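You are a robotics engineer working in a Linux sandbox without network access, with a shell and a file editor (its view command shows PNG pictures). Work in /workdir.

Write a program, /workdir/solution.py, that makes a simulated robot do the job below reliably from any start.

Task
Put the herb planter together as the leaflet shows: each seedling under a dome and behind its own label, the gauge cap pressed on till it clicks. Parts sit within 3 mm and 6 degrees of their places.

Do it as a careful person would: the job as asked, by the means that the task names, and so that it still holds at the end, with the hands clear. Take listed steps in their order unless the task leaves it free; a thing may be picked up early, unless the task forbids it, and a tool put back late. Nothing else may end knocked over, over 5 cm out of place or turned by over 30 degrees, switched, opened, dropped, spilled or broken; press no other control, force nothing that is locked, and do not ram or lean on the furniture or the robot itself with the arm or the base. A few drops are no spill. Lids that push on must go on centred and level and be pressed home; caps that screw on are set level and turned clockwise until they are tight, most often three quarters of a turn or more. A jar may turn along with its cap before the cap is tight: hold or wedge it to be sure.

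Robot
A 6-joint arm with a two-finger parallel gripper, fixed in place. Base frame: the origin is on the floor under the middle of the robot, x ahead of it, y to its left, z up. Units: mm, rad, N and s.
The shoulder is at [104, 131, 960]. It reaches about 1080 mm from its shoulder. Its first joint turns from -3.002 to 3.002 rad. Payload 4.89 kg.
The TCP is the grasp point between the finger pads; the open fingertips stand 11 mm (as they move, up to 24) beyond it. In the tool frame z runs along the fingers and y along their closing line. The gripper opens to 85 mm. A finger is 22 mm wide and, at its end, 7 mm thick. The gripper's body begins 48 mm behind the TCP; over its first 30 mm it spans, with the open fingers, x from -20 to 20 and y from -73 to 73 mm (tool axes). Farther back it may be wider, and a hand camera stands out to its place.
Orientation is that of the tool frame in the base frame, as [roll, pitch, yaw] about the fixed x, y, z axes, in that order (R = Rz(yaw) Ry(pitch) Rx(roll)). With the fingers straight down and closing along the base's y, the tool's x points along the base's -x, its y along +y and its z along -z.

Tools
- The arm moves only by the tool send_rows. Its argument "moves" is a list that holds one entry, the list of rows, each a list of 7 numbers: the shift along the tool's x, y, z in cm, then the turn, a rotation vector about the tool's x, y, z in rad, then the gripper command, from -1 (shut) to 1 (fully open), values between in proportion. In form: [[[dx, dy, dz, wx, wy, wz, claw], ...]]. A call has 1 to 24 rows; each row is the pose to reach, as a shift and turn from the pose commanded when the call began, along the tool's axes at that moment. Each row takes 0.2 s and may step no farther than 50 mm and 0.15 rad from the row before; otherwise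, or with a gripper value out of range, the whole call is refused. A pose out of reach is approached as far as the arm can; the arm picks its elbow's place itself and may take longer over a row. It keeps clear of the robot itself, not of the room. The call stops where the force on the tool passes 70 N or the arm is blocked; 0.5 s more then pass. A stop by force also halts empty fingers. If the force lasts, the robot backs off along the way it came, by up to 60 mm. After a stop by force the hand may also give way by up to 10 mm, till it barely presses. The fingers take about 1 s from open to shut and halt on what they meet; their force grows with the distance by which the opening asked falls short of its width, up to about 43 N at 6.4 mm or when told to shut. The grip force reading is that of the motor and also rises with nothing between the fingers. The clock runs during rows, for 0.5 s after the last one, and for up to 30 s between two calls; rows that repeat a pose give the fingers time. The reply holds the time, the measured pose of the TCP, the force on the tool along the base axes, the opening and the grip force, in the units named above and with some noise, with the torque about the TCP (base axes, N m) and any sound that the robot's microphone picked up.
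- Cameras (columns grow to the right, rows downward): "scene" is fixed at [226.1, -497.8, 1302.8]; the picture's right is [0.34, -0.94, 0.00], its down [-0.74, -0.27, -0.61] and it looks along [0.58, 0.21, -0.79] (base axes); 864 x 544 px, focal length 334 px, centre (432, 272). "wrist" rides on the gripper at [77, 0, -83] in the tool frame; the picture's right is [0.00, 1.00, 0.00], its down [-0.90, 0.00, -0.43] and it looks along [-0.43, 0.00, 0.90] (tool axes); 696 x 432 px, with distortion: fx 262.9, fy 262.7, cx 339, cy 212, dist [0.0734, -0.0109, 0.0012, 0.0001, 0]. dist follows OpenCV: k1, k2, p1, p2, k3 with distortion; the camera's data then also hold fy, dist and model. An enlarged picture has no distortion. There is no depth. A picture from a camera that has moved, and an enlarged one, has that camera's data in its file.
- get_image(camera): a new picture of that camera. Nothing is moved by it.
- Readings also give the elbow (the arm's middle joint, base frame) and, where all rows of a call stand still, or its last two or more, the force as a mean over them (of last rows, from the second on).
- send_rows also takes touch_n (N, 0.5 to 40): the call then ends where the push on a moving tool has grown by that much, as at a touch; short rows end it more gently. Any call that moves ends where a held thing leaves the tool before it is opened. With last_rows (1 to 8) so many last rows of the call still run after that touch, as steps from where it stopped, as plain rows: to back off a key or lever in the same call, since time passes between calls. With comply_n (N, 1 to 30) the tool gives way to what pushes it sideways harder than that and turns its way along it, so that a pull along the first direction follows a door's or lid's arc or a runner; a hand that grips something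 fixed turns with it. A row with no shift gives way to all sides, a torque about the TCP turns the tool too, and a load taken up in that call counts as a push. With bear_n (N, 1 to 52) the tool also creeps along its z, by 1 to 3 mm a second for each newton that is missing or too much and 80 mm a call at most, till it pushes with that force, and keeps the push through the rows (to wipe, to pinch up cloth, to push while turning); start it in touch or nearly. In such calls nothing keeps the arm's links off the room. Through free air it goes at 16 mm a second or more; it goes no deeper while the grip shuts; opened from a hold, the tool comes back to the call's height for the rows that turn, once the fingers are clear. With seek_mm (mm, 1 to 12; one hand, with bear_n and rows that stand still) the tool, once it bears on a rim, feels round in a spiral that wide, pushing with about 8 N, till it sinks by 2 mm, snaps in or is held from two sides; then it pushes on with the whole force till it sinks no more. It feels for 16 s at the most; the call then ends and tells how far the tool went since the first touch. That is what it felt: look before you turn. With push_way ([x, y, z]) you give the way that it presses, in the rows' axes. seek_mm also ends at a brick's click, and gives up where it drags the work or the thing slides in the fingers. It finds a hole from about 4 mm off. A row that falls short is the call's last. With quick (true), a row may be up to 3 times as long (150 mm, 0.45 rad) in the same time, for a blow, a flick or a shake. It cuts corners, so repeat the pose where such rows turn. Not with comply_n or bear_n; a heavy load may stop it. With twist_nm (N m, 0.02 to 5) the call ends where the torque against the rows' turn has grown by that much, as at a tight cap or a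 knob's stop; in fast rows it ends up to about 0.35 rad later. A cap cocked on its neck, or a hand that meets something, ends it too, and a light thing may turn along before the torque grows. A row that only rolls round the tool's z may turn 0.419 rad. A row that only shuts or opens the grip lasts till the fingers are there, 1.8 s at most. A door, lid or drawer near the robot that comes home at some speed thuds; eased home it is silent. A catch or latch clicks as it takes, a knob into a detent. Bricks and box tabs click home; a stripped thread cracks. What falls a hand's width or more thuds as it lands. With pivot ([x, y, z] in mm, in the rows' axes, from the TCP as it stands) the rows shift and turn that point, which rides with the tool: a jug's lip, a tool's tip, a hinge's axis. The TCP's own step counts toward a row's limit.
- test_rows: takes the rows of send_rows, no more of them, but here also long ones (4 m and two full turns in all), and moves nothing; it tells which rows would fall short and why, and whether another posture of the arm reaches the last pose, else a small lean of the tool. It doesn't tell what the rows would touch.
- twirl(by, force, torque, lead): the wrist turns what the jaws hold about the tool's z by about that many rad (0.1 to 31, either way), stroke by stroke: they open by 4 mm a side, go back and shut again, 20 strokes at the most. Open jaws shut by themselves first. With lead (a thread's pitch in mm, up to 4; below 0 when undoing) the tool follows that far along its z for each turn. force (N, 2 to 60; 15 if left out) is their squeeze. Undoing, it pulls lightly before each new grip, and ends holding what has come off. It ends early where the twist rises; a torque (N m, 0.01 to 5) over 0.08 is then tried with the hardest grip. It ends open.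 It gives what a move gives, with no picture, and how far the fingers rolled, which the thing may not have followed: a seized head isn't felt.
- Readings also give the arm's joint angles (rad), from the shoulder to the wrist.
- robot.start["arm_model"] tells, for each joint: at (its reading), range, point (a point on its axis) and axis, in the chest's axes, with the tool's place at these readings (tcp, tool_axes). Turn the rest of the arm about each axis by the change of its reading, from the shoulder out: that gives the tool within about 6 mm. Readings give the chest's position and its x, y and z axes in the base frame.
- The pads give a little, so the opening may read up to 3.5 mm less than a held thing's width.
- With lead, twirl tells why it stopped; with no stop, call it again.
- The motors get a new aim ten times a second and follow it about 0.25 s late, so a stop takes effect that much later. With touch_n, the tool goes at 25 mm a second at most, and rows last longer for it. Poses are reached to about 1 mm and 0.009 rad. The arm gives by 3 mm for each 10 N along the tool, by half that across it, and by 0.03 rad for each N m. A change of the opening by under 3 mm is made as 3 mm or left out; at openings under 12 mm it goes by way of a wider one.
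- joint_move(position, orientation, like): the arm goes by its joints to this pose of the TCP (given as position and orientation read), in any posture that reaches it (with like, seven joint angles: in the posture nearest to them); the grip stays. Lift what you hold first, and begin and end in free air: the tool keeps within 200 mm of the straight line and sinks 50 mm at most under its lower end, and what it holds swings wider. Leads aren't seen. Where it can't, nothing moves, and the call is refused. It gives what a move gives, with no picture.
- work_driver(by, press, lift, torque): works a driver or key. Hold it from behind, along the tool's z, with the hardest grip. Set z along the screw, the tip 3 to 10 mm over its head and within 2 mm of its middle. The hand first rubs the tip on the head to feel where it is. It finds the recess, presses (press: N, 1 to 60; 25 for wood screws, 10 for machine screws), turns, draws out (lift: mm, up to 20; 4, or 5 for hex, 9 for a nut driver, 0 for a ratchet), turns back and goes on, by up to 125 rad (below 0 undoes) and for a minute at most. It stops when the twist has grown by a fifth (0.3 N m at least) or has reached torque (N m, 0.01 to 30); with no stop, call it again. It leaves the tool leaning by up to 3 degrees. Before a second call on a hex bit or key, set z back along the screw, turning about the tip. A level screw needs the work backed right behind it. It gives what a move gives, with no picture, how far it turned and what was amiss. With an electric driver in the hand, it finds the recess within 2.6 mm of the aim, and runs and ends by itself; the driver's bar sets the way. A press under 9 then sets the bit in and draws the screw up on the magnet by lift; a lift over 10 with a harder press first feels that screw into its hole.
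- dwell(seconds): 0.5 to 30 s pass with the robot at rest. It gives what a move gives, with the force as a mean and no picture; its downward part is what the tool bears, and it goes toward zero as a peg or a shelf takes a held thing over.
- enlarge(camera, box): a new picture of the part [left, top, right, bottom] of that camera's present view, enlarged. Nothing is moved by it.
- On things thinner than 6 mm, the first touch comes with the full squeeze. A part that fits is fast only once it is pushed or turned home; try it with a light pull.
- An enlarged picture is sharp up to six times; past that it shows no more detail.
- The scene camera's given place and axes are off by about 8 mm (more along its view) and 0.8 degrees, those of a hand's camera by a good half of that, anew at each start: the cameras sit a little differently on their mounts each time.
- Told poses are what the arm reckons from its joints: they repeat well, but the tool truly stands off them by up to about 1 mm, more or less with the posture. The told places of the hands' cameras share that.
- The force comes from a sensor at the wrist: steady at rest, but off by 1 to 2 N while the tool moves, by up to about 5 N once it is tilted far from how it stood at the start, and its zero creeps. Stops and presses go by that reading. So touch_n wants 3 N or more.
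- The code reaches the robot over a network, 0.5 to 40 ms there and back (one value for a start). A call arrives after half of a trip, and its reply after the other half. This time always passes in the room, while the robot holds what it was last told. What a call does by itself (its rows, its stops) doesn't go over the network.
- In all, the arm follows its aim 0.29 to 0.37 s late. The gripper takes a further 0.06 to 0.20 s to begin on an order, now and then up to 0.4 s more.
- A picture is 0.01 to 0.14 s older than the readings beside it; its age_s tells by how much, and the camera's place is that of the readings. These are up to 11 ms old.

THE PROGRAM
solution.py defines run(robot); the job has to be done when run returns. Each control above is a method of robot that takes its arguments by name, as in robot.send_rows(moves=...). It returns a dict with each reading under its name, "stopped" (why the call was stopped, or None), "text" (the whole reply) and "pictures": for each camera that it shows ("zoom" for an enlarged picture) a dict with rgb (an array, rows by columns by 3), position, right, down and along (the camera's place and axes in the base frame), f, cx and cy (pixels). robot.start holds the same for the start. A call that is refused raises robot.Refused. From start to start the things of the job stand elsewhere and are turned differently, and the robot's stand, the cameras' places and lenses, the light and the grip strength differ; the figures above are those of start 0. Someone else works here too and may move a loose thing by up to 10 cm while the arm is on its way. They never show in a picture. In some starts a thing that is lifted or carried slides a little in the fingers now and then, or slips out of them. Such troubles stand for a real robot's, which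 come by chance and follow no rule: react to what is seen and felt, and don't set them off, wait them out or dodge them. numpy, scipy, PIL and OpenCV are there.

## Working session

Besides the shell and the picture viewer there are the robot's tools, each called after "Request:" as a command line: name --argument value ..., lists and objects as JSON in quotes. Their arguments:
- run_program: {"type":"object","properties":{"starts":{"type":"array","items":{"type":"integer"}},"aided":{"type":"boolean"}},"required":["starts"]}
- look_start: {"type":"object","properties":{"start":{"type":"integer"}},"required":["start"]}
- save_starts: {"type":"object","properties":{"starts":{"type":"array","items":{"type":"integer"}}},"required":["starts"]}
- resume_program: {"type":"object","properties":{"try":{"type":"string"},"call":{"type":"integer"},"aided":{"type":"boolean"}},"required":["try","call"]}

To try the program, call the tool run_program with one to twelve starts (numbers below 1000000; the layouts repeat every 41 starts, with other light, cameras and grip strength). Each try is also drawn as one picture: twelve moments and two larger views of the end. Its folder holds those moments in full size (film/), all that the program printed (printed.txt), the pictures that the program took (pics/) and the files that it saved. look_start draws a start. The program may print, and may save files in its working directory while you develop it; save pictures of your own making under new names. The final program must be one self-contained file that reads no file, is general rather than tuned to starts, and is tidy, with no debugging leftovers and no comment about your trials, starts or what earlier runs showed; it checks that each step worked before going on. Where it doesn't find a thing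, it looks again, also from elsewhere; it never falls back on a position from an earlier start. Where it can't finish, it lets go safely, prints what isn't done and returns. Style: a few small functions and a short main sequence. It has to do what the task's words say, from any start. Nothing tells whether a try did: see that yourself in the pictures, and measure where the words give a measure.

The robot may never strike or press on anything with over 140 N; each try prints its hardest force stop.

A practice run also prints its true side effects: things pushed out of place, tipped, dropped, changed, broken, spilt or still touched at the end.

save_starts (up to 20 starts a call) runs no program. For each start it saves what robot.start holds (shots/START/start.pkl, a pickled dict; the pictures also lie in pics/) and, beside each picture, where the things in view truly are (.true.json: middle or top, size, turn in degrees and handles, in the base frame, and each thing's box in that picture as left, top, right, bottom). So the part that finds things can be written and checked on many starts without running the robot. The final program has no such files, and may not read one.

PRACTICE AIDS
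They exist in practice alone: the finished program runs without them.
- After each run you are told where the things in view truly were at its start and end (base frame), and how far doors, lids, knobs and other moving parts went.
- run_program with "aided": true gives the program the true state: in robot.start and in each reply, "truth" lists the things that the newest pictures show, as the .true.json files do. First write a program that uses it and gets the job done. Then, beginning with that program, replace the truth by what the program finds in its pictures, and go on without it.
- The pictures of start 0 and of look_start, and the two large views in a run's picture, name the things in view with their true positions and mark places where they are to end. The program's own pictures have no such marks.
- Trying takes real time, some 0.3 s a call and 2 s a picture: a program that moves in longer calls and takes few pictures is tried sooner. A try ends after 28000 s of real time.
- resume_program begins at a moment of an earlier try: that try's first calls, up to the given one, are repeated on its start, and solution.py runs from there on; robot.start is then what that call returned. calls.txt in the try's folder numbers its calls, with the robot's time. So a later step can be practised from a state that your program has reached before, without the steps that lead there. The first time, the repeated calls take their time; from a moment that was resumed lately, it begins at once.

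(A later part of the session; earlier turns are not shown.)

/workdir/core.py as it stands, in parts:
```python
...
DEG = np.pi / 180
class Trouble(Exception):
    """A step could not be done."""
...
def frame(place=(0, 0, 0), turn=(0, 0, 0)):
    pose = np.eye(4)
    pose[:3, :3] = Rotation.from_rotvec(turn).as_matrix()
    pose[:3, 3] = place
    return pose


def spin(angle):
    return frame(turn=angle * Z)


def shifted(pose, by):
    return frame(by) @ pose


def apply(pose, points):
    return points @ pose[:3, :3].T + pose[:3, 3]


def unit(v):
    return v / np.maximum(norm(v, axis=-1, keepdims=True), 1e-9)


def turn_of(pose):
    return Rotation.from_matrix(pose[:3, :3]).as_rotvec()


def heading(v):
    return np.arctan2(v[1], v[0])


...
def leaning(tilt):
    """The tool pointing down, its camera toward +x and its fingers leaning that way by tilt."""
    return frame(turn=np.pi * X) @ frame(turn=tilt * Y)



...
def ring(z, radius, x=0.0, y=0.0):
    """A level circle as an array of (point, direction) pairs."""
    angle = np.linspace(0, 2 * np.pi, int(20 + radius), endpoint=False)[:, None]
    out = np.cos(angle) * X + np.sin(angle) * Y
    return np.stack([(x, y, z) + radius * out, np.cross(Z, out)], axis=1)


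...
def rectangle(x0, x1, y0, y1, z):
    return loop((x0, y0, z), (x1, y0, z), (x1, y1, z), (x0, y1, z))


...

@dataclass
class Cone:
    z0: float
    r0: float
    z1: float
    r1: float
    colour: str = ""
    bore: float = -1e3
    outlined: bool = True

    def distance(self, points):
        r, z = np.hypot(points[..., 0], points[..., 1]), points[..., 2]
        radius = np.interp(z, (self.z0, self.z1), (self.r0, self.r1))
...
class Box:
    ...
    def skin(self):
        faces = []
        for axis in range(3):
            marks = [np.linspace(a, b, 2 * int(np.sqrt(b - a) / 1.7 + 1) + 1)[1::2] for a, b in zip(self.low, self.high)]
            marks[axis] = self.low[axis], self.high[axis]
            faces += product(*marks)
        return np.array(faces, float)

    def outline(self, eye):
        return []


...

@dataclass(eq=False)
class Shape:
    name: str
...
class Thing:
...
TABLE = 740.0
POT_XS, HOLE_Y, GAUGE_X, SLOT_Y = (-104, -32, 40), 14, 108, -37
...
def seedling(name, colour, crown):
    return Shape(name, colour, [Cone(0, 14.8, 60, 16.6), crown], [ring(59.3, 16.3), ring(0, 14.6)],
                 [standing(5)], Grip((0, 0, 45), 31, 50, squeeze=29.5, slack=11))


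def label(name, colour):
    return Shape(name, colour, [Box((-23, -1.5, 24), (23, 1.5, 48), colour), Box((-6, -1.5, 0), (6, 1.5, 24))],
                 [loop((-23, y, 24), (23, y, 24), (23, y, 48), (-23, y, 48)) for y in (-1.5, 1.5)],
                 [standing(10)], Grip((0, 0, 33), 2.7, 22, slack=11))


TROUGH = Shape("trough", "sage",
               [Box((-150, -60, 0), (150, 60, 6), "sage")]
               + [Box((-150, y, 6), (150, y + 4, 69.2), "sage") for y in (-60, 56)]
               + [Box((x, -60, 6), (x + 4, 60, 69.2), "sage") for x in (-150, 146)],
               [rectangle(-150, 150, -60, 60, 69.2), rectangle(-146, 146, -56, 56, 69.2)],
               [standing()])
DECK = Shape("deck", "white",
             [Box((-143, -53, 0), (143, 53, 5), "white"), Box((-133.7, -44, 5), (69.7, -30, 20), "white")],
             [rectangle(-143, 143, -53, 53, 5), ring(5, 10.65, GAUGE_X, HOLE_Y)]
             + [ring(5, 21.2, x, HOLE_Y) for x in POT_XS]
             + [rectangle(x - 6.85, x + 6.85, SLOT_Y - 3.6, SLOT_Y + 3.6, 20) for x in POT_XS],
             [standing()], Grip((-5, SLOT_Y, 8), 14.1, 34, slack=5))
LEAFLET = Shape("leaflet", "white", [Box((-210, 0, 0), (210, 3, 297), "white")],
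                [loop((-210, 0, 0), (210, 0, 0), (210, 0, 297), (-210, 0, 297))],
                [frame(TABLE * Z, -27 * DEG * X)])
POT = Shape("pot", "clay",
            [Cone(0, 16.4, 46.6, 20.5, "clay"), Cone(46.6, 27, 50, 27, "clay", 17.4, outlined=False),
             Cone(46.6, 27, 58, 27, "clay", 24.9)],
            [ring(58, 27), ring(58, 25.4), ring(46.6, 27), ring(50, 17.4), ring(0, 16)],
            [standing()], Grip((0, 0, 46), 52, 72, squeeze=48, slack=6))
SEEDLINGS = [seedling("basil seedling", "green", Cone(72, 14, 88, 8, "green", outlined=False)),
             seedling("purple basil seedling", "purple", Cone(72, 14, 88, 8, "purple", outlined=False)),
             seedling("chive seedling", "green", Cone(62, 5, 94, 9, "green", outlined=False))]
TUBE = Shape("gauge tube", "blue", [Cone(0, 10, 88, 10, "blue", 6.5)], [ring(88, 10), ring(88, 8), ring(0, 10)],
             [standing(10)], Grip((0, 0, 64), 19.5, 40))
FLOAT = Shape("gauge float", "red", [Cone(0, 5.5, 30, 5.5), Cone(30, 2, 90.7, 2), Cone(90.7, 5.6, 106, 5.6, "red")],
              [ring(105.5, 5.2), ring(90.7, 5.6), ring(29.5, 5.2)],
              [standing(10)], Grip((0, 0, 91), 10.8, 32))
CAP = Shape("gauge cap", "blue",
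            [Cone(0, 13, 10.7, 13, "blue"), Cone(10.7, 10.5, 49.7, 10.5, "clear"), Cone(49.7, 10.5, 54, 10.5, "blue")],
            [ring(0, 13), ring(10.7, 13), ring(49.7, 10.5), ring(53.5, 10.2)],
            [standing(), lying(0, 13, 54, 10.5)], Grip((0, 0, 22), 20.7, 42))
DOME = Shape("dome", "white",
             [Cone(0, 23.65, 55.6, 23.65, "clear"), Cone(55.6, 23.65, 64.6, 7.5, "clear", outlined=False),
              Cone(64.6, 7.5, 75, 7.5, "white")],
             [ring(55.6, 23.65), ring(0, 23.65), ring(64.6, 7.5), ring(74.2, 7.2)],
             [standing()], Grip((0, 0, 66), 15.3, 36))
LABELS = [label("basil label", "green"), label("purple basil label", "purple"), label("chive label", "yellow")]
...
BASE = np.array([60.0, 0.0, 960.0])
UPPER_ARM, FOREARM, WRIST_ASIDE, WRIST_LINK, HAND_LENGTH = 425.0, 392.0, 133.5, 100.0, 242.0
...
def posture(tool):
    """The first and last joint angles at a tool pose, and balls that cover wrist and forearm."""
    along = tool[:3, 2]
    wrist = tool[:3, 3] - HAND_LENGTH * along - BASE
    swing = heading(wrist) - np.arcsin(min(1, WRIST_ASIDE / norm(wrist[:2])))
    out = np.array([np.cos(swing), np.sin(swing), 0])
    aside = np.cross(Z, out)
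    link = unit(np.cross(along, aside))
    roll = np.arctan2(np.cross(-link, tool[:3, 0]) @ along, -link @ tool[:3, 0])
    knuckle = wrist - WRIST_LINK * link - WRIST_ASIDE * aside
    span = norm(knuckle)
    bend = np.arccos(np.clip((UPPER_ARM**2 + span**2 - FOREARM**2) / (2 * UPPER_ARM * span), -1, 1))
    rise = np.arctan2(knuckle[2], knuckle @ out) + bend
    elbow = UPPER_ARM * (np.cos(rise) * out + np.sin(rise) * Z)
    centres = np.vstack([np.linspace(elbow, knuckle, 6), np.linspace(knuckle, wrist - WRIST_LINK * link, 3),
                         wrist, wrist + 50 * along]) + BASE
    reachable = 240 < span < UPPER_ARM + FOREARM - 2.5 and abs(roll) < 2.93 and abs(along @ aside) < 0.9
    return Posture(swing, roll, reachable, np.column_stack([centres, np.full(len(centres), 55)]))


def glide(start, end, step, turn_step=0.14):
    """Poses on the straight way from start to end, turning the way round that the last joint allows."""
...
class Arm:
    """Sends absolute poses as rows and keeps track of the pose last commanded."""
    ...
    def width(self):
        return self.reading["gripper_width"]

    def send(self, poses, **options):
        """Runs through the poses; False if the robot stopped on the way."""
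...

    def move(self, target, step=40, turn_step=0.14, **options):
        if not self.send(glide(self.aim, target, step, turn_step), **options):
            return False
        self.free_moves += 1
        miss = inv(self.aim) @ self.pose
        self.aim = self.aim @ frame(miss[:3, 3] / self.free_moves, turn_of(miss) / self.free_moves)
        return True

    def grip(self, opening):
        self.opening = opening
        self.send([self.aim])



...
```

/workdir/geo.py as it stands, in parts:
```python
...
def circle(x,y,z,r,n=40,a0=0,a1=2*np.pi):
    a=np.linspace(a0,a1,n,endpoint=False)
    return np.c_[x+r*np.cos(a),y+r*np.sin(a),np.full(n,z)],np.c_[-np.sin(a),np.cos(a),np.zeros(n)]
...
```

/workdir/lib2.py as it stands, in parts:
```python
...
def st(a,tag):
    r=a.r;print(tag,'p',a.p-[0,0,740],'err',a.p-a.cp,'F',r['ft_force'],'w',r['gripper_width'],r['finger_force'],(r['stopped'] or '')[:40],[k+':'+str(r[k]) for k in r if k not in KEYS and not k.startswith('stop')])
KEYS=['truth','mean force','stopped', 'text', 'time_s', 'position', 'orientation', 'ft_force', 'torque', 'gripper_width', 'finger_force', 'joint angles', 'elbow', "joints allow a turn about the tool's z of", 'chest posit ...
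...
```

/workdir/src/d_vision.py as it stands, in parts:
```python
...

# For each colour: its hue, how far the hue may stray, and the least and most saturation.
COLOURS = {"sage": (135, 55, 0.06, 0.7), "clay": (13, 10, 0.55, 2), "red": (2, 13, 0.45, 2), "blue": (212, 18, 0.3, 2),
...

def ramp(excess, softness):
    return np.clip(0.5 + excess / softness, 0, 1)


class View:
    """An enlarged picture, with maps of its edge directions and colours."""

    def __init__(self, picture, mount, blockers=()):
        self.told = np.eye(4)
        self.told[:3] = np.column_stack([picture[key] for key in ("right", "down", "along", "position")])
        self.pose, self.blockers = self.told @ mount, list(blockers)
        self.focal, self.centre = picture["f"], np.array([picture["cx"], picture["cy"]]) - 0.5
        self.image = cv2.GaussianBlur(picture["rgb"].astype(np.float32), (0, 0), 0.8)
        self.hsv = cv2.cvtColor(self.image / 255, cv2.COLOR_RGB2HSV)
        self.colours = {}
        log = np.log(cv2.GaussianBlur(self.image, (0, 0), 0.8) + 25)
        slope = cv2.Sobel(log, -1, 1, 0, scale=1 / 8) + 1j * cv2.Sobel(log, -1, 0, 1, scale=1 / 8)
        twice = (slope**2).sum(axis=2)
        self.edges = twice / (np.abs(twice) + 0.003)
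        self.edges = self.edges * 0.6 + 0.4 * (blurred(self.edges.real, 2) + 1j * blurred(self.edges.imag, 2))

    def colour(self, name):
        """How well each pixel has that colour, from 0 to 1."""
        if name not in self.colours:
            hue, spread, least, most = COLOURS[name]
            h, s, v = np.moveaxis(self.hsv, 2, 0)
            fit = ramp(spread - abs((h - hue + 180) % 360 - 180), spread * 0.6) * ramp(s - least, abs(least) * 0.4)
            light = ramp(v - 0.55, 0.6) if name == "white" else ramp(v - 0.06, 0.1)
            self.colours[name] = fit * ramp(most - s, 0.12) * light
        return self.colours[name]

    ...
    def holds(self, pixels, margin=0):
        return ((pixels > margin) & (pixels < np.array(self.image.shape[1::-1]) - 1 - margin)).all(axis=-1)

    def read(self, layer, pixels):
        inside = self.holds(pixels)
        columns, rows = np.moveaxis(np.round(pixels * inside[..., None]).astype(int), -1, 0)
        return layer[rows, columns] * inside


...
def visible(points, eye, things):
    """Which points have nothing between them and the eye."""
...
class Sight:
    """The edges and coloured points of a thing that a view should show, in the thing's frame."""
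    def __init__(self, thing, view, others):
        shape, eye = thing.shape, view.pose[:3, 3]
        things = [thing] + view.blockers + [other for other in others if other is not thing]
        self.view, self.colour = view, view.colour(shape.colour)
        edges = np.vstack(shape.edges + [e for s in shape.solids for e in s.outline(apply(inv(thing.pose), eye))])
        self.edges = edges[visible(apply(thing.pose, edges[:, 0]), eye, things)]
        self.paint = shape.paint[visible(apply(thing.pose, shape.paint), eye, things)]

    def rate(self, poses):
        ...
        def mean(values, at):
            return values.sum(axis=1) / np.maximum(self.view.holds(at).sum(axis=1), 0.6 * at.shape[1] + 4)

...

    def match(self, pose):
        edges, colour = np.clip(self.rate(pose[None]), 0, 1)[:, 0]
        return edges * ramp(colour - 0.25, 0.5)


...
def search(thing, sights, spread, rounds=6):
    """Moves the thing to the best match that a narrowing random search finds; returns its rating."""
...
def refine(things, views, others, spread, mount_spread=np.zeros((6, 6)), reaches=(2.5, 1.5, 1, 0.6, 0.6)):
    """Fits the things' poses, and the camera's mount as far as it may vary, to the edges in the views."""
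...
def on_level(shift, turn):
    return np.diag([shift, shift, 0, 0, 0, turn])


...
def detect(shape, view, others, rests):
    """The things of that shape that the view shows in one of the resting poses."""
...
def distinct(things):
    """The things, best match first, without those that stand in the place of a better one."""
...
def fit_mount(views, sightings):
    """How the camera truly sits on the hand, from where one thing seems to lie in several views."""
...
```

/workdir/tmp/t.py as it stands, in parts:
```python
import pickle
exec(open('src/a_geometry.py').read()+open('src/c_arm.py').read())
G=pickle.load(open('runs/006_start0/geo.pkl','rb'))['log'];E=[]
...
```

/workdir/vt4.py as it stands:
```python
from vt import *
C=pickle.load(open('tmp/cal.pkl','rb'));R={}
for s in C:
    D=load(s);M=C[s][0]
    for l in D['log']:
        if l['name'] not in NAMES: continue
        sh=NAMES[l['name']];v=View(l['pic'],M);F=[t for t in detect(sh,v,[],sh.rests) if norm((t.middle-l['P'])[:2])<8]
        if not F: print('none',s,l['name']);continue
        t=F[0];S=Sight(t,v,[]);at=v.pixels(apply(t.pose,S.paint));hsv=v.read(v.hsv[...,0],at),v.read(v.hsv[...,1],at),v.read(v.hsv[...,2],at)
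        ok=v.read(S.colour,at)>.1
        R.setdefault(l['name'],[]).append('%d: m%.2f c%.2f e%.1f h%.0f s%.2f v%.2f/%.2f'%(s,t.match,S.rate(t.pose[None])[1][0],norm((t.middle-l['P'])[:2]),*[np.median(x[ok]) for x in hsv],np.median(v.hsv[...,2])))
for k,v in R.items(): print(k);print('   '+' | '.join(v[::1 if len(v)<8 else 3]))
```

```bash
cd /workdir && python3 - <<'E'
s=open('src/d_vision.py').read()
a=s.index("# For each colour");b=s.index("def ramp(")
s=s[:a]+'''# For each colour: its hue, how far the hue may stray, and the ranges of saturation and brightness.
COLOURS = {"sage": (145, 50, 0.05, 0.7, 0.1, 9), "clay": (13, 10, 0.5, 9, 0.05, 9), "red": (2, 13, 0.45, 9, 0.2, 9),
           "blue": (214, 22, 0.22, 9, 0.05, 9), "green": (105, 35, 0.3, 9, 0.15, 9), "leaf": (100, 30, 0.3, 9, 0.33, 9),
           "blade": (110, 40, 0.3, 9, 0.04, 0.3), "purple": (300, 40, 0.22, 9, 0.08, 9),
           "yellow": (51, 9.5, 0.44, 9, 0.2, 9), "white": (0, 360, 0.001, 0.14, 0.55, 9)}


'''+s[b:]
a=s.index("            hue, spread, least, most = COLOURS[name]");b=s.index("        return self.colours[name]")
s=s[:a]+'''            hue, spread, palest, richest, darkest, lightest = COLOURS[name]
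            h, s, v = np.moveaxis(self.hsv, 2, 0)
            self.colours[name] = (ramp(1 - abs((h - hue + 180) % 360 - 180) / spread, 0.6)
                                  * ramp((s + 0.002) / palest - 1, 0.45) * ramp(1 - s / richest, 0.8)
                                  * ramp(v / darkest - 1, 0.8) * ramp(1 - v / lightest, 0.6))
'''+s[b:]
s=s.replace('''        self.paint = shape.paint[visible(apply(thing.pose, shape.paint), eye, things)]
''','''        paint = apply(thing.pose, shape.paint)
        self.paint = shape.paint[(thing.distance(paint + unit(eye - paint)) > 0.25) & visible(paint, eye, things)]
''')
s=s.replace("ramp(colour - 0.25, 0.5)","ramp(colour - 0.2, 0.4)")
open('src/d_vision.py','w').write(s)
s=open('src/b_shapes.py').read()
s=s.replace('''"basil seedling", "green", Cone(72, 14, 88, 8, "green"''','''"basil seedling", "leaf", Cone(72, 14, 88, 8, "leaf"''').replace('''"chive seedling", "green", Cone(62, 5, 94, 9, "green"''','''"chive seedling", "blade", Cone(62, 5, 94, 9, "blade"''')
s=s.replace('[Cone(0, 10, 88, 10, "blue", 6.5)]','[Cone(0, 10, 26, 10), Cone(26, 10, 88, 10, "blue", 6.5)]')
a=s.index("@dataclass\nclass Grip");b=s.index("@dataclass(eq=False)\nclass Shape")
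s=s[:a]+'''@dataclass
class Grip:
    """Where a part is held (from foot upward, over length), how wide it is there, and the hand's openings."""
    foot: tuple
    length: float
    width: float
    wide: float
    squeeze: float = 0
    slack: float = 8


'''+s[b:]
for o,n in [("Grip((0, 0, 45), 31","Grip((0, 0, 45), 15, 31"),("Grip((0, 0, 33), 2.7","Grip((0, 0, 30), 18, 2.7"),("SLOT_Y, 8), 14.1","SLOT_Y, 8), 12, 14.1"),("Grip((0, 0, 46), 52","Grip((0, 0, 46), 12, 52"),("Grip((0, 0, 64), 19.5","Grip((0, 0, 64), 24, 19.5"),("Grip((0, 0, 91), 10.8","Grip((0, 0, 89), 17, 10.8"),("Grip((0, 0, 22), 20.7","Grip((0, 0, 20), 34, 20.7"),("Grip((0, 0, 66), 15.3","Grip((0, 0, 65.5), 9.5, 15.3")]:
    assert o in s,o; s=s.replace(o,n)
s=s.replace('''            faces += product(*marks)
        return np.array(faces, float)
''','''            faces += product(*marks)
        return np.array(faces, float)

    def corners(self):
        return np.array(list(product(*zip(self.low, self.high))), float)
''')
open('src/b_shapes.py','w').write(s)
s=open('src/c_arm.py').read()
s=s.replace("UPPER_ARM + FOREARM - 2.5","UPPER_ARM + FOREARM - 6")
a=s.index("    def move(self");b=s.index("    def grip(")
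s=s[:a]+'''    def move(self, target, step=40, **options):
        """Goes straight to the target in rows of that length; False if it did not get there."""
        if not self.send(glide(self.aim, target, step) + [target], **options):
            return False
        miss = inv(self.aim) @ self.pose
        self.free_moves = self.free_moves + 1 if norm(miss[:3, 3]) < 4 else 1
        self.aim = self.aim @ frame(miss[:3, 3] / self.free_moves, turn_of(miss) / self.free_moves)
        return self.free_moves > 1

'''+s[b:]
open('src/c_arm.py','w').write(s)
E
cat > src/e_plan.py <<'E'


# ---------------------------------------------------------------- planning

def fingertip(opening):
    """How far the fingertips stand beyond the TCP."""
    return 11 + 53.8 * (np.sqrt(1 - ((opening / 2 - 5.2) / 57.15) ** 2) - 0.758)


def hand(opening):
    """The gripper and its camera, in the tool frame."""
    half, tip = opening / 2, fingertip(opening)
    solids = [Box((-20, -half - 42, tip - 74), (20, half + 42, tip - 60)), Box((-20, -66, -95), (20, 66, tip - 74)),
              Cone(-200, 45, -63, 43), Box((40, -20, -130), (100, 20, -86)), Box((-65, -20, -145), (-40, 20, -100))]
    for width, thickness, first, last in (11, 7.5, 0, 20), (12, 14, 20, 36), (14, 24, 36, 45), (14, 32, 45, 60):
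        solids += [Box((-width, y, tip - last), (width, y + thickness, tip - first)) for y in (half, -half - thickness)]
    return Shape("hand", "", solids, [], [])


def hull(shape):
    """Points all over a shape, its corners included."""
    return np.vstack([shape.skin] + [solid.corners() for solid in shape.solids if isinstance(solid, Box)])


def gaps(tool, points, things, floor=TABLE):
    """The least distance of the arm and of points that ride with the tool from the floor and from each thing."""
    balls = posture(tool).balls
    points = np.vstack([apply(tool, points), balls[:, :3]])
    radii = np.pad(balls[:, 3], (len(points) - len(balls), 0))
    found = [(points[:, 2] - radii).min() - floor]
    for thing in things:
        near = norm(points - thing.middle, axis=1) < thing.shape.size + radii + 25
        if near.any():
            found.append((thing.distance(points[near]) - radii[near]).min())
    return np.array(found)


def awkwardness(tool, points, things):
    """How cramped a working pose is; infinite if the arm cannot take it or rise from it."""
    if not all(posture(shifted(tool, rise * Z)).reachable for rise in (0, 110)):
        return np.inf
    room = gaps(tool, points, things)
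    if room.min() < 0.5:
        return np.inf
    return (np.maximum(0, 14 - room) ** 2).sum() + 3 * posture(tool).roll ** 2


def grasps(shape, tilt):
    """The tool poses, in the part's frame, that hold it with the fingers leaning by tilt."""
    grip, dip = shape.grip, abs(np.sin(tilt))
    toward_corner = np.clip(11 - (grip.length - 9) / max(dip, 1e-3), 0, 8)
    contact = frame((np.sign(tilt) * toward_corner, 0, -fingertip(grip.width)))
    return [frame(grip.foot + (11 - toward_corner) * dip * Z) @ spin(turn) @ leaning(tilt) @ contact
            for turn in np.arange(0, 360, 10 if shape.round else 180) * DEG]


def best_seating(shape, grasp, seat, things):
    """The cost and the part's pose for putting it in its seat; a round part may be turned at will."""
    points = hull(hand(shape.grip.width + shape.grip.slack))
    seats = [seat @ spin(turn) for turn in np.arange(0, 360, 10 if shape.round else 360) * DEG]
    return min(((awkwardness(pose @ grasp, points, things), pose) for pose in seats), key=lambda option: option[0])


def best_grasp(part, seat, things):
    """The grasp that best suits both the part's place and its seat."""
    points, others = hull(hand(part.shape.grip.wide)), [thing for thing in things if thing is not part]
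    least, best = np.inf, None
    for tilt in sorted(range(-55, 56, 5), key=abs):
        if tilt**2 / 8 > least:
            break
        options = [(awkwardness(part.pose @ g, points, others), g) for g in grasps(part.shape, tilt * DEG)]
        for cost, grasp in sorted(options, key=lambda option: option[0])[:1 if part.shape.round else 2]:
            if cost < least:
                cost += tilt**2 / 8 + best_seating(part.shape, grasp, seat, others)[0]
                if cost < least:
                    least, best = cost, grasp
    if best is None:
        raise Trouble(f"no grasp reaches the {part.shape.name}")
    return best


def raised(tool, level):
    """The pose lifted to that level, and drawn in toward the robot as far as its reach demands."""
    tool = shifted(tool, max(0, level - tool[2, 3]) * Z)
    inward = unit((BASE - tool[:3, 3]) * (1, 1, 0))
    return next((pose for pose in (shifted(tool, way * inward) for way in range(0, 300, 10))
                 if posture(pose).reachable), tool)


def route(start, goal, points, things, floor):
    """The corners of the lowest way up, across and down that keeps clear of everything."""
    def room(a, b, height):
        return min(gaps(pose, points, things, height).min() if posture(pose).reachable else -1
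                   for pose in glide(a, b, 15))

    least = min(room(start, start, TABLE), room(goal, goal, TABLE), 12) - 1
    for level in min(start[2, 3], goal[2, 3]) + np.arange(0, 400, 20):
        a, b = raised(start, level), raised(goal, level)
        if room(a, b, floor) > 14 and min(room(start, a, TABLE), room(b, goal, TABLE)) > max(least, -0.5):
            return [a, b, goal]
    return None


def viewpoint(target, distance, side, slant, turn=0):
    """A tool pose that looks down at the target from that side, or from nearer the robot if need be."""
    aim = leaning(12 * DEG - slant)
    tool = spin(side + np.pi) @ frame(turn=-slant * Y) @ spin(np.pi + turn) @ leaning(12 * DEG)
    sight = np.array([77, 0, -83]) + distance * np.array([-np.sin(12 * DEG), 0, np.cos(12 * DEG)])
    axis = unit(np.cross(Z, BASE - target))
    for lean in np.arange(0, 70, 4) * DEG:
        pose = frame(target, lean * axis) @ tool @ frame(-sight)
        if posture(pose).reachable:
            return pose
    raise Trouble("a place cannot be looked at")
E
sed -i '/^    aim = leaning(12/d' src/e_plan.py
cat > src/f_bench.py <<'E'


# ---------------------------------------------------------------- the robot at its table

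class Bench:
    """The robot, what it knows to be on the table, and what it holds."""

    def __init__(self, robot):
        self.robot, self.arm = robot, Arm(robot)
        self.camera = robot.start["pictures"]["wrist"]
        self.lens = inv(self.arm.pose) @ camera_pose(self.camera)
        self.mount = np.eye(4)
        self.planter, self.fixtures, self.loose = [], [], []
        self.held = self.grasp = None

    @property
    def things(self):
        return self.planter + self.fixtures + self.loose

    def look(self, points, margin):
        """An enlarged picture of the hand camera that shows the points."""
        camera = self.camera
        local = apply(inv(self.arm.pose @ self.lens), points)
        depth = np.maximum(local[:, 2:], 30)
        squared = ((local[:, :2] / depth) ** 2).sum(axis=1, keepdims=True).clip(0, 2)
        bent = 1 + camera["dist"][0] * squared + camera["dist"][1] * squared**2
        pixels = local[:, :2] / depth * bent * camera["f"] + (camera["cx"], camera["cy"])
        pad, size = margin * camera["f"] / depth.mean(), np.array(camera["rgb"].shape[1::-1])
        box = [*np.clip(pixels.min(axis=0) - pad, 0, size - 40), *np.clip(pixels.max(axis=0) + pad, 40, size)]
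        picture = self.robot.enlarge(camera="wrist", box=[float(side) for side in box])["pictures"]["zoom"]
        blockers = [Thing(hand(self.arm.width), self.arm.pose)]
        if self.held:
            self.held.pose = self.arm.pose @ inv(self.grasp)
            blockers.append(self.held)
        return View(picture, self.mount, blockers)

    def look_from(self, target, reach, distance, side, slant, turn=0):
        self.travel(viewpoint(target, distance, side, slant, turn))
        return self.look(target + apply(spin(side + turn), rectangle(-reach, reach, -1.5 * reach, 1.5 * reach, 0)[:, 0]), 0)

    def travel(self, goal):
        """Takes the hand, and what it holds, to the goal without touching anything."""
        points = hull(hand(max(self.arm.width, self.arm.opening)))
        if self.held:
            points = np.vstack([points, apply(inv(self.grasp), hull(self.held.shape))])
        floor = TABLE + (30 if self.held else 110)
        for corner in route(self.arm.aim, goal, points, self.things, floor) or [None]:
            if corner is None:
                raise Trouble("no free way was found")
            if abs(corner - self.arm.aim).max() > 0.5 or norm(turn_of(inv(corner) @ self.arm.aim)) > 0.01:
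                self.move(corner)

    def move(self, goal, step=40, **options):
        if not self.arm.move(goal, step, **options):
            raise Trouble(f"the arm did not get through ({self.arm.reading['stopped']})")

    def rise(self, height):
        self.move(raised(self.arm.aim, self.arm.aim[2, 3] + height), step=12)

    def track(self, thing, view, shift=2.5):
        """Refits a thing that should be about where it was; Trouble if it is not there."""
        spread = on_level(shift, 0 if thing.shape.round and thing.pose[2, 2] > 0.8 else shift / thing.shape.size / 2)
        search(thing, [Sight(thing, view, self.things)], spread, rounds=4)
        refine([thing], [view], self.things, spread)
        if thing.match < 0.25:
            raise Trouble(f"the {thing.shape.name} is not where it was")


def find_anywhere(bench, shape):
    """Looks round the robot until a large thing shows."""
    for bearing in np.array([-30, 0, -60, 30, 60, -90, 90]) * DEG:
        target = BASE * (1, 1, 0) + TABLE * Z + 630 * spin(bearing)[:3, 0]
        found = detect(shape, bench.look_from(target, 300, 520, bearing + np.pi, 0), [], shape.rests)
        if found and found[0].match > 0.5:
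            return found[0]
    raise Trouble(f"the {shape.name} was not found")


def calibrate(bench):
    """Finds how the camera sits on the hand by looking at the deck from several sides."""
    for _ in range(3):
        deck, views, sightings = find_anywhere(bench, DECK), [], []
        side = heading(BASE - deck.middle)
        for distance, slant, turn in (330, 0, 0), (300, 12, 80), (240, 30, 0), (300, 12, -80), (250, -12, 0):
            view = bench.look_from(deck.middle, 150, distance, side, slant * DEG, turn * DEG)
            seen = Thing(DECK, deck.pose)
            search(seen, [Sight(seen, view, [])], on_level(10, 0.02))
            refine([seen], [view], [], np.diag([5, 5, 5, 0.01, 0.01, 0.02]))
            views.append(view)
            sightings.append(seen)
        mount, deck = fit_mount(views, sightings)
        if min(Sight(deck, view, []).match(deck.pose) for view in views) > 0.5:
            bench.mount = mount
            return
    raise Trouble("the camera could not be calibrated")


def find_all(shape, views, others, rests):
    """The things of that shape on which the views agree, best first."""
    found = distinct([thing for view in views for thing in detect(shape, view, others, rests) if thing.match > 0.25])
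    for thing in found:
        showing = [view for view in views if Sight(thing, view, others).shown(thing.pose) > 0.45]
        if showing:
            refine([thing], showing, others, on_level(3, 0 if shape.round and thing.pose[2, 2] > 0.8 else 0.05))
        thing.match *= min(1, 0.4 + 0.3 * len(showing))
    return [thing for thing in distinct(found) if thing.match > 0.25]


def survey(bench, wanted):
    """Looks over the whole table and finds the planter, the leaflet and the parts still wanted."""
    trough = bench.planter[0] if bench.planter else find_anywhere(bench, TROUGH)
    if trough.pose[:3, 1] @ (trough.middle - BASE) < 0:
        trough.pose = trough.pose @ spin(np.pi)
    front = heading(-trough.pose[:3, 1])
    spots = [(x, y, 30) for row, y in enumerate((-150, 30, 210)) for x in (380, 120, -140, -400)[::1 - row % 2 * 2]]
    views = [bench.look_from(spot, 180, 410, front, 20 * DEG) for spot in apply(trough.pose, np.array(spots))]
    bench.planter = bench.planter or [trough]
    for found in find_all(TROUGH, views, bench.planter[1:], TROUGH.rests)[:1]:
        moved = found.pose @ spin(np.pi * (found.pose[:3, 1] @ trough.pose[:3, 1] < 0)) @ inv(trough.pose)
        for thing in bench.planter:
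            thing.pose = moved @ thing.pose
    bench.fixtures = bench.fixtures or [leaflet for leaflet in find_all(LEAFLET, views, bench.planter, LEAFLET.rests)
                                        if norm(leaflet.middle - trough.middle) < 480][:1]
    bench.loose = []
    candidates = [thing for shape in dict.fromkeys(wanted) for thing in find_all(shape, views, bench.things, shape.rests)]
    for thing in sorted(candidates, key=lambda t: -t.match + max(0, norm(t.middle - trough.middle) - 550) / 500):
        needed = wanted.count(thing.shape) > sum(other.shape is thing.shape for other in bench.loose)
        if needed and all(other.distance(thing.middle) > 12 for other in bench.loose):
            bench.loose.append(thing)
E
cat > src/g_job.py <<'E'


# ---------------------------------------------------------------- the job

@dataclass
class Step:
    """A part, the earlier part that takes it, and its seat in that part's frame.

    The part hovers `hover` over its seat, meets the opening at `entry`, has `play` sideways there,
    and is let go `drop` over its seat.
    """
    shape: Shape
    host: int
    seat: tuple
    hover: float
    entry: float
    play: float
    drop: float = 0


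STEPS = ([Step(DECK, 0, (0, 0, 58), 25, 11, 2.5)]
         + [Step(POT, 1, (x, HOLE_Y, -41), 66, 46, 4, drop=2) for x in POT_XS]
         + [Step(shape, 2 + k, (0, 0, 4), 64, 54, 3, drop=11) for k, shape in enumerate(SEEDLINGS)]
         + [Step(TUBE, 1, (GAUGE_X, HOLE_Y, -52), 66, 57, 0.9), Step(FLOAT, 8, (0, 0, 5), 92, 83, 2.5),
            Step(CAP, 8, (0, 0, 81), 38, 7, 0.9)]
         + [Step(DOME, 2 + k, (0, 0, 50), 62, 8, 2) for k in range(3)]
         + [Step(shape, 1, (x, SLOT_Y, 6), 24, 14, 1.2) for x, shape in zip(POT_XS, LABELS)])


def seat_of(bench, step):
    return bench.planter[step.host].pose @ frame(step.seat)


def pick(bench, step):
    """Takes the step's part from the table."""
    arm, grip = bench.arm, step.shape.grip
    parts = [thing for thing in bench.loose if thing.shape is step.shape]
    if not parts:
        raise Trouble(f"the {step.shape.name} was not found")
    part = min(parts, key=lambda thing: norm(thing.middle - seat_of(bench, step)[:3, 3]))
    grasp = best_grasp(part, shifted(seat_of(bench, step), step.drop * Z), bench.things)
    arm.opening = grip.wide
    tips = apply(part.pose @ grasp, fingertip(grip.width) * Z)[2]
    above = apply(part.pose, part.shape.skin)[:, 2].max() + 18 - tips
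    bench.travel(raised(part.pose @ grasp, (part.pose @ grasp)[2, 3] + max(above, TABLE + 135 - tips)))
    bench.track(part, bench.look(apply(part.pose, part.shape.skin), 40), shift=4)
    bench.move(shifted(part.pose @ grasp, above * Z), step=20)
    bench.track(part, bench.look(apply(part.pose, part.shape.skin), 10))
    bench.move(shifted(part.pose @ grasp, (above - 4) * Z))
    bench.move(part.pose @ grasp, step=4, touch_n=4)
    arm.grip(grip.squeeze)
    if abs(arm.width - grip.width) > 3:
        arm.grip(grip.wide)
        raise Trouble(f"the fingers missed the {step.shape.name}")
    bench.loose.remove(part)
    bench.held, bench.grasp = part, grasp
    bench.rise(48)


def measure_hold(bench, view):
    """Finds how the held part truly sits between the fingers."""
    part, tool = bench.held, bench.arm.pose
    arm_to_middle = part.middle - apply(tool, fingertip(bench.arm.width) * Z - 6 * Z)
    shifts = [tool[:3, 0], 0.3 * tool[:3, 1], 2 * Z]
    turns = [0.008 * tool[:3, 0], 0.03 * tool[:3, 1], 0.008 * tool[:3, 2]]
    spread = np.array([[*shift, 0, 0, 0] for shift in shifts] + [[*np.cross(turn, arm_to_middle), *turn] for turn in turns])
    search(part, [Sight(part, view, [])], spread, rounds=5)
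    refine([part], [view], [], spread)
    if part.match < 0.2:
        raise Trouble(f"the {part.shape.name} is not seen in the hand")
    bench.grasp = inv(part.pose) @ tool


def offsets(play):
    """Places to try for an opening: its measured middle, then two rings around it."""
    return [np.zeros(3)] + [play * size * spin(2 * np.pi * k / count)[:3, 0]
                            for size, count in ((1, 6), (1.9, 10)) for k in range(count)]


def insert(bench, step):
    """Puts the held part into its seat, trying around the opening wherever it lands on the rim."""
    arm, part, host = bench.arm, bench.held, bench.planter[step.host]
    cost, seating = best_seating(part.shape, bench.grasp, shifted(seat_of(bench, step), step.drop * Z), bench.things)
    if cost == np.inf:
        raise Trouble(f"the {part.shape.name} cannot be seated as it is held")
    turn = spin(heading((inv(host.pose) @ seating)[:3, 0]))
    bench.travel(shifted(seat_of(bench, step), step.hover * Z) @ turn @ bench.grasp)
    opening = apply(seat_of(bench, step), ring(step.entry, 25)[:, 0])
    view = bench.look(np.vstack([apply(arm.pose @ inv(bench.grasp), part.shape.skin), opening]), 8)
    measure_hold(bench, view)
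    bench.track(host, view if host.shape.round else bench.look(apply(host.pose, host.shape.skin), 10), shift=1.5)
    seated = seat_of(bench, step) @ turn @ bench.grasp
    for offset in offsets(step.play):
        bench.move(shifted(seated, offset + (step.hover - 2 if not offset.any() else step.entry + 3) * Z))
        touched = not arm.move(shifted(seated, offset + (step.drop or -2.5) * Z), step=2, touch_n=4)
        if abs(arm.width - part.shape.grip.width) > 3:
            raise Trouble(f"the {part.shape.name} left the fingers")
        if not touched or arm.pose[2, 3] - seated[2, 3] < step.drop + 3:
            return seat_of(bench, step) @ turn
        bench.move(shifted(seated, offset + (step.entry + 3) * Z), step=10)
    raise Trouble(f"the {part.shape.name} does not go in")


def release(bench, pose):
    part, grip = bench.held, bench.held.shape.grip
    bench.arm.grip(grip.width + grip.slack)
    part.pose, bench.held = pose, None
    bench.planter.append(part)
    bench.rise(grip.length + 50)
    bench.track(part, bench.look(apply(part.pose, part.shape.skin), 10), shift=1.5)


def press_cap(bench, cap):
    """Presses the cap down with the shut fingers until it clicks."""
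    arm = bench.arm
    top = apply(cap.pose, 54 * Z)
    tool = frame(top + fingertip(0) * Z) @ spin(heading(bench.planter[0].pose[:3, 0])) @ leaning(0)
    arm.grip(0)
    bench.travel(shifted(tool, 20 * Z))
    arm.move(shifted(tool, -10 * Z), step=2, touch_n=4)
    for _ in range(30):
        arm.send([shifted(arm.aim, -1.5 * Z)] * 2)
        print(arm.reading["text"].replace("\n", " ")[:400])
        if arm.reading["ft_force"][2] > 50:
            break
    bench.rise(80)


def run(robot):
    bench = Bench(robot)
    calibrate(bench)
    survey(bench, [step.shape for step in STEPS])
    for number, step in enumerate(STEPS):
        pick(bench, step)
        release(bench, insert(bench, step))
        if step.shape is CAP:
            press_cap(bench, bench.planter[-1])
E
python3 - <<'E'
s=open('/workdir/src/d_vision.py').read()
s=s.replace('''class View:
''','''def camera_pose(picture):
    return np.vstack([np.column_stack([picture[key] for key in ("right", "down", "along", "position")]), (0, 0, 0, 1)])


class View:
''').replace('''        self.told = np.eye(4)
        self.told[:3] = np.column_stack([picture[key] for key in ("right", "down", "along", "position")])
''','''        self.told = camera_pose(picture)
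''')
s=s.replace("things = [thing] + view.blockers + [other for other in others if other is not thing]","things = [thing] + [other for other in view.blockers + others if other is not thing]")
s=s.replace('''        self.edges = edges[visible(apply(thing.pose, edges[:, 0]), eye, things)]
''','''        edges = edges[visible(apply(thing.pose, edges[:, 0]), eye, things[:1])]
        self.edges, self.facing = edges[visible(apply(thing.pose, edges[:, 0]), eye, things[1:])], len(edges)
''')
s=s.replace('''    def match(self, pose):''','''    def shown(self, pose):
        """The share of the edges that is neither hidden by other things nor outside the picture."""
        return self.view.holds(self.view.pixels(apply(pose, self.edges[:, 0]))).sum() / max(self.facing, 1)

    def match(self, pose):''')
open('/workdir/src/d_vision.py','w').write(s)
E
cat > src/z_debug.py <<'E'


# ---- practice only
import time, pickle, traceback
np.set_printoptions(precision=1, suppress=True, linewidth=200)
_N = [0]
def _draw(view, things, others, name):
    im = np.clip(view.image, 0, 255).astype(np.uint8).copy()
    for t in things:
        for u, v in view.pixels(apply(t.pose, Sight(t, view, others).edges[:, 0])):
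            if abs(u) < 5000 and abs(v) < 5000: cv2.circle(im, (int(round(u)), int(round(v))), 1, (255, 0, 255), -1)
    _N[0] += 1; cv2.imwrite('d%03d_%s.jpg' % (_N[0], name.replace(' ', '_')), im[..., ::-1])
def _wrap(owner, name, after):
    old = getattr(owner, name) if not isinstance(owner, dict) else owner[name]
    def new(*a, **k):
        pre = after(None, None, *a, **k); t0 = time.time()
        try: r = old(*a, **k)
        except Trouble as e:
            after('err', (pre, e, time.time() - t0), *a, **k); raise
        after('ok', (pre, r, time.time() - t0), *a, **k); return r
    if isinstance(owner, dict): owner[name] = new
    else: setattr(owner, name, new)
def _track(st, x, bench, thing, view, **k):
    if st is None: return thing.pose
    print('   track', thing.shape.name, thing.pose[:3, 3], 'moved', (thing.pose - x[0])[:3, 3], 'm%.2f' % thing.match, '#%d' % (_N[0] + 1), '' if st == 'ok' else 'FAIL')
    _draw(view, [thing], bench.things, thing.shape.name)
_wrap(Bench, 'track', _track)
def _hold(st, x, bench, view):
    if st is None: return bench.held.pose
    d = bench.held.pose @ inv(x[0]); R = bench.arm.pose[:3, :3]
    print('   hold foot(tool)', (bench.held.pose - x[0])[:3, 3] @ R, 'turn', turn_of(d) @ R / DEG, 'm%.2f' % bench.held.match, 'w', bench.arm.width, '#%d' % (_N[0] + 1), '' if st == 'ok' else 'FAIL')
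    _draw(view, [bench.held], [], 'held')
_wrap(globals(), 'measure_hold', _hold)
def _survey(st, x, bench, *a):
    if st is None: return
    print('survey %.0fs' % x[2], 'mount', bench.mount[:3, 3], turn_of(bench.mount) * 1000)
    for t in bench.things: print('   ', t.shape.name, t.middle, round(heading(t.pose[:3, 0]) / DEG), 'lying' * bool(t.pose[2, 2] < .8), '%.2f' % t.match)
_wrap(globals(), 'survey', _survey)
def _pick(st, x, bench, step):
    if st is None: print('PICK', step.shape.name, 'call', _C[0], 't', bench.arm.reading['time_s']); return
    if st == 'ok': print('   tilt %.0f roll %.2f w %.1f f %.1f' % (np.arcsin(bench.grasp[2, 0]) / DEG, posture(bench.arm.pose).roll, bench.arm.width, bench.arm.reading['finger_force']))
    else: print('   TROUBLE', x[1])
_wrap(globals(), 'pick', _pick)
def _insert(st, x, bench, step):
    if st is None: print('  INSERT call', _C[0]); return
    if st == 'ok': print('   in at', (bench.arm.pose @ inv(bench.grasp) - x[1])[:3, 3], 'seat', x[1][:3, 3], bench.arm.reading['ft_force'])
    else: print('   TROUBLE', x[1])
_wrap(globals(), 'insert', _insert)
_C = [0]
class _Robot:
    def __init__(s, r): s.r = r; s.start = r.start; s.Refused = r.Refused
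    def __getattr__(s, n):
        def f(**k):
            _C[0] += 1; r = getattr(s.r, n)(**k)
            if r['stopped']: print('      [%d] stop:' % _C[0], str(r['stopped'])[:60], np.array(r['position']), r['ft_force'], r['gripper_width'])
            for l in r['text'].split('\n'):
                if 'sound' in l or 'heard' in l: print('      [%d]' % _C[0], l)
            return r
        return f
_run = run
def run(robot):
    try: _run(_Robot(robot))
    except Exception: print(traceback.format_exc()[-900:])
E
cat > build.sh <<'E'
cat src/a_geometry.py src/b_shapes.py src/c_arm.py src/d_vision.py src/e_plan.py src/f_bench.py src/g_job.py > core.py
if [ "$1" = final ]; then cp core.py solution.py; else cat core.py src/z_debug.py > solution.py; fi
E
sh build.sh; python3 -c "
from core import *
import time
for P,side,sl,tu in [((600,-280,740),2.6,0,0),((600,-280,740),2.6,.5,0),((600,-280,740),2.6,.2,1.4),((1100,-180,770),2.35,.35,0)]:
    V=viewpoint(np.array(P,float),400,side,sl,tu);c=apply(V,np.array([77,0,-83.]));print(V[:3,3].round(),(c-P).round(),V[:3,0].round(2),round(posture(V).roll,2))
T=Thing(TROUGH,frame((630,-320,740),-2.35*Z));D=Thing(DECK,T.pose@frame((0,0,58)))
for P in [(1098,-183),(700,-50)]:
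    p=Thing(POT,frame((*P,740)));t0=time.time();g=best_grasp(p,D.pose@frame((-104,14,-39)),[T,D,p]);print(np.arcsin(g[2,0])/DEG,time.time()-t0)
p=Thing(CAP,frame((450,-420,0),1*Z)@CAP.rests[1]);t0=time.time();g=best_grasp(p,D.pose@frame((108,14,29)),[T,D,p]);print(np.arcsin(g[2,0])/DEG,(p.pose@g)[:3].round(2),time.time()-t0)
"; python3 vt4.py
```

```text
[ 650. -310. 1043.] [  0.  -0. 400.] [-0.84  0.5   0.21] -0.13
[ 519. -231. 1034.] [-164.   99.  351.] [-0.82  0.49 -0.29] -0.21
[ 586. -205. 1039.] [-68.  41. 392.] [-0.67 -0.72  0.17] -1.37
[ 984. -131. 1052.] [-194.  115.  330.] [-0.63  0.69 -0.36] 0.52
-39.999999999999986 0.36947035789489746
0.0 0.9530611038208008
seedling dome
   0: m0.45 c1.00 e1.2 h140 s0.00 v1.00/0.45 | 1: m0.58 c1.00 e1.4 h156 s0.01 v0.97/0.62 | 2: m0.54 c1.00 e0.8 h182 s0.03 v1.00/0.59 | 3: m0.56 c1.00 e0.8 h58 s0.02 v0.96/0.57 | 4: m0.54 c1.00 e0.6 h37 s0.02 v0.86/0.51 | 22: m0.53 c1.00 e0.9 h186 s0.02 v0.88/0.57
basil label
   0: m0.60 c0.91 e0.6 h105 s0.49 v0.61/0.39 | 1: m0.66 c0.76 e0.2 h93 s0.41 v0.78/0.58 | 2: m0.61 c0.81 e0.9 h108 s0.36 v0.91/0.63 | 3: m0.66 c0.88 e0.7 h99 s0.43 v0.76/0.53 | 4: m0.57 c0.91 e0.8 h101 s0.43 v0.70/0.51 | 22: m0.56 c0.89 e1.5 h100 s0.45 v0.51/0.59
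gauge float
   0: m0.57 c1.00 e0.9 h2 s0.78 v0.83/0.43 | 1: m0.58 c1.00 e0.4 h5 s0.71 v0.88/0.56 | 2: m0.60 c0.56 e1.0 h10 s0.57 v0.88/0.63 | 3: m0.60 c1.00 e1.1 h4 s0.74 v0.86/0.50 | 4: m0.56 c1.00 e1.2 h3 s0.72 v0.87/0.51 | 22: m0.54 c1.00 e1.4 h3 s0.75 v0.71/0.52
chive label
   0: m0.57 c0.91 e0.1 h52 s0.61 v0.88/0.51 | 1: m0.52 c0.32 e0.6 h54 s0.47 v0.82/0.50 | 2: m0.67 c0.64 e1.5 h46 s0.70 v0.67/0.61 | 3: m0.67 c0.69 e0.5 h52 s0.53 v0.89/0.51 | 4: m0.55 c0.86 e0.3 h51 s0.55 v0.83/0.50 | 22: m0.28 c0.91 e2.4 h49 s0.65 v0.71/0.60
gauge tube
   0: m0.66 c1.00 e0.7 h213 s0.60 v0.62/0.40 | 1: m0.62 c1.00 e1.0 h205 s0.48 v0.82/0.52 | 2: m0.66 c1.00 e0.9 h215 s0.37 v0.45/0.63 | 3: m0.62 c1.00 e0.4 h206 s0.52 v0.73/0.52 | 4: m0.67 c1.00 e0.8 h208 s0.53 v0.75/0.51 | 22: m0.62 c1.00 e1.5 h208 s0.53 v0.71/0.55
purple basil label
   0: m0.69 c0.91 e0.6 h293 s0.42 v0.56/0.38 | 1: m0.71 c0.89 e0.9 h310 s0.35 v0.70/0.42 | 2: m0.71 c0.80 e0.4 h298 s0.36 v0.38/0.61 | 3: m0.70 c0.85 e1.2 h296 s0.40 v0.67/0.55 | 4: m0.70 c0.91 e0.9 h298 s0.38 v0.64/0.50 | 22: m0.68 c0.91 e0.6 h287 s0.39 v0.72/0.57
gauge cap
   0: m0.71 c0.67 e0.6 h211 s0.58 v0.71/0.40 | 1: m0.74 c0.67 e0.2 h209 s0.52 v0.71/0.51 | 2: m0.55 c0.93 e0.3 h212 s0.54 v0.76/0.63 | 3: m0.77 c0.64 e0.3 h204 s0.50 v0.81/0.55 | 4: m0.72 c0.67 e1.0 h206 s0.45 v0.74/0.54 | 22: m0.49 c0.93 e1.0 h211 s0.53 v0.66/0.55
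planter pot
   0: m0.78 c0.95 e0.3 h14 s0.71 v0.48/0.31 | 1: m0.76 c0.78 e0.7 h15 s0.85 v0.43/0.37 | 2: m0.69 c0.60 e5.9 h15 s0.60 v0.66/0.56 | 3: m0.79 c0.74 e1.1 h17 s0.71 v0.72/0.49 | 4: m0.72 c0.90 e1.6 h16 s0.77 v0.50/0.41 | 22: m0.74 c0.63 e0.8 h15 s0.66 v0.56/0.48
purple basil seedling
   0: m0.52 c0.79 e0.3 h300 s0.44 v0.28/0.38 | 1: m0.42 c0.76 e0.7 h317 s0.51 v0.33/0.48 | 2: m0.52 c0.81 e1.2 h292 s0.38 v0.42/0.54 | 3: m0.52 c0.75 e1.2 h312 s0.47 v0.35/0.46 | 4: m0.49 c0.87 e1.0 h306 s0.43 v0.32/0.42 | 22: m0.55 c0.87 e1.0 h295 s0.43 v0.31/0.44
basil seedling
   0: m0.52 c0.82 e0.2 h102 s0.63 v0.57/0.43 | 1: m0.49 c0.78 e0.8 h93 s0.63 v0.70/0.59 | 2: m0.59 c0.72 e0.6 h103 s0.53 v0.64/0.55 | 3: m0.43 c0.84 e1.5 h97 s0.61 v0.62/0.46 | 4: m0.50 c0.80 e1.0 h100 s0.61 v0.56/0.47 | 22: m0.55 c0.83 e0.7 h103 s0.60 v0.53/0.43
chive seedling
   0: m0.58 c0.63 e0.4 h117 s0.68 v0.13/0.45 | 1: m0.62 c0.50 e0.3 h103 s0.75 v0.11/0.54 | 2: m0.54 c0.73 e0.6 h113 s0.66 v0.16/0.68 | 3: m0.57 c0.66 e1.6 h113 s0.78 v0.09/0.54 | 4: m0.51 c0.76 e1.5 h111 s0.68 v0.16/0.52 | 22: m0.56 c0.68 e0.9 h111 s0.67 v0.09/0.41Traceback (most recent call last):
  File "<string>", line 9, in <module>
    p=Thing(CAP,frame((450,-420,0),1*Z)@CAP.rests[1]);t0=time.time();g=best_grasp(p,D.pose@frame((108,14,29)),[T,D,p]);print(np.arcsin(g[2,0])/DEG,(p.pose@g)[:3].round(2),time.time()-t0)
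                                                                       ~~~~~~~~~~^^^^^^^^^^^^^^^^^^^^^^^^^^^^^^^^^^^^^
  File "/workdir/core.py", line 679, in best_grasp
    raise Trouble(f"no grasp reaches the {part.shape.name}")
core.Trouble: no grasp reaches the gauge cap
```

```bash
cd /workdir && python3 -c "
from core import *
np.set_printoptions(precision=2,suppress=True)
T=Thing(TROUGH,frame((630,-320,740),-2.35*Z));D=Thing(DECK,T.pose@frame((0,0,58)))
p=Thing(CAP,frame((450,-420,0),1*Z)@CAP.rests[1]);print(p.pose,apply(p.pose,CAP.skin)[:,2].min())
pts=hull(hand(42))
for t,k in [(45,0),(-45,18)]:
    g=grasps(CAP,t*DEG)[k];print((p.pose@g)[:3],posture(p.pose@g).reachable,posture(p.pose@g).roll,gaps(p.pose@g,pts,[T,D]),best_seating(CAP,g,D.pose@frame((108,14,29)),[T,D])[0])
"
```

```text
[[  -0.02   -0.84    0.54  450.  ]
 [  -0.04    0.54    0.84 -420.  ]
 [  -1.      0.     -0.05  752.99]
 [   0.      0.      0.      1.  ]] 739.8140612797142
[[   0.36    0.84   -0.4   474.5 ]
 [   0.57   -0.54   -0.62 -381.85]
 [  -0.74   -0.     -0.67  767.73]] True 1.4310257882123751 [ 4.84 -1.98 -1.85] 0.004037437596316556
[[  -0.36   -0.84   -0.4   474.5 ]
 [  -0.57    0.54   -0.62 -381.85]
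 [   0.74   -0.     -0.67  767.73]] True -1.7105668653774175 [ 4.84 -1.98 -1.85] 0.013703360652357305
```

```bash
cd /workdir && sed -i 's/range(-55, 56, 5)/range(-80, 81, 5)/' src/e_plan.py && sh build.sh && python3 -c "import solution"
```

```text
(no output)
```

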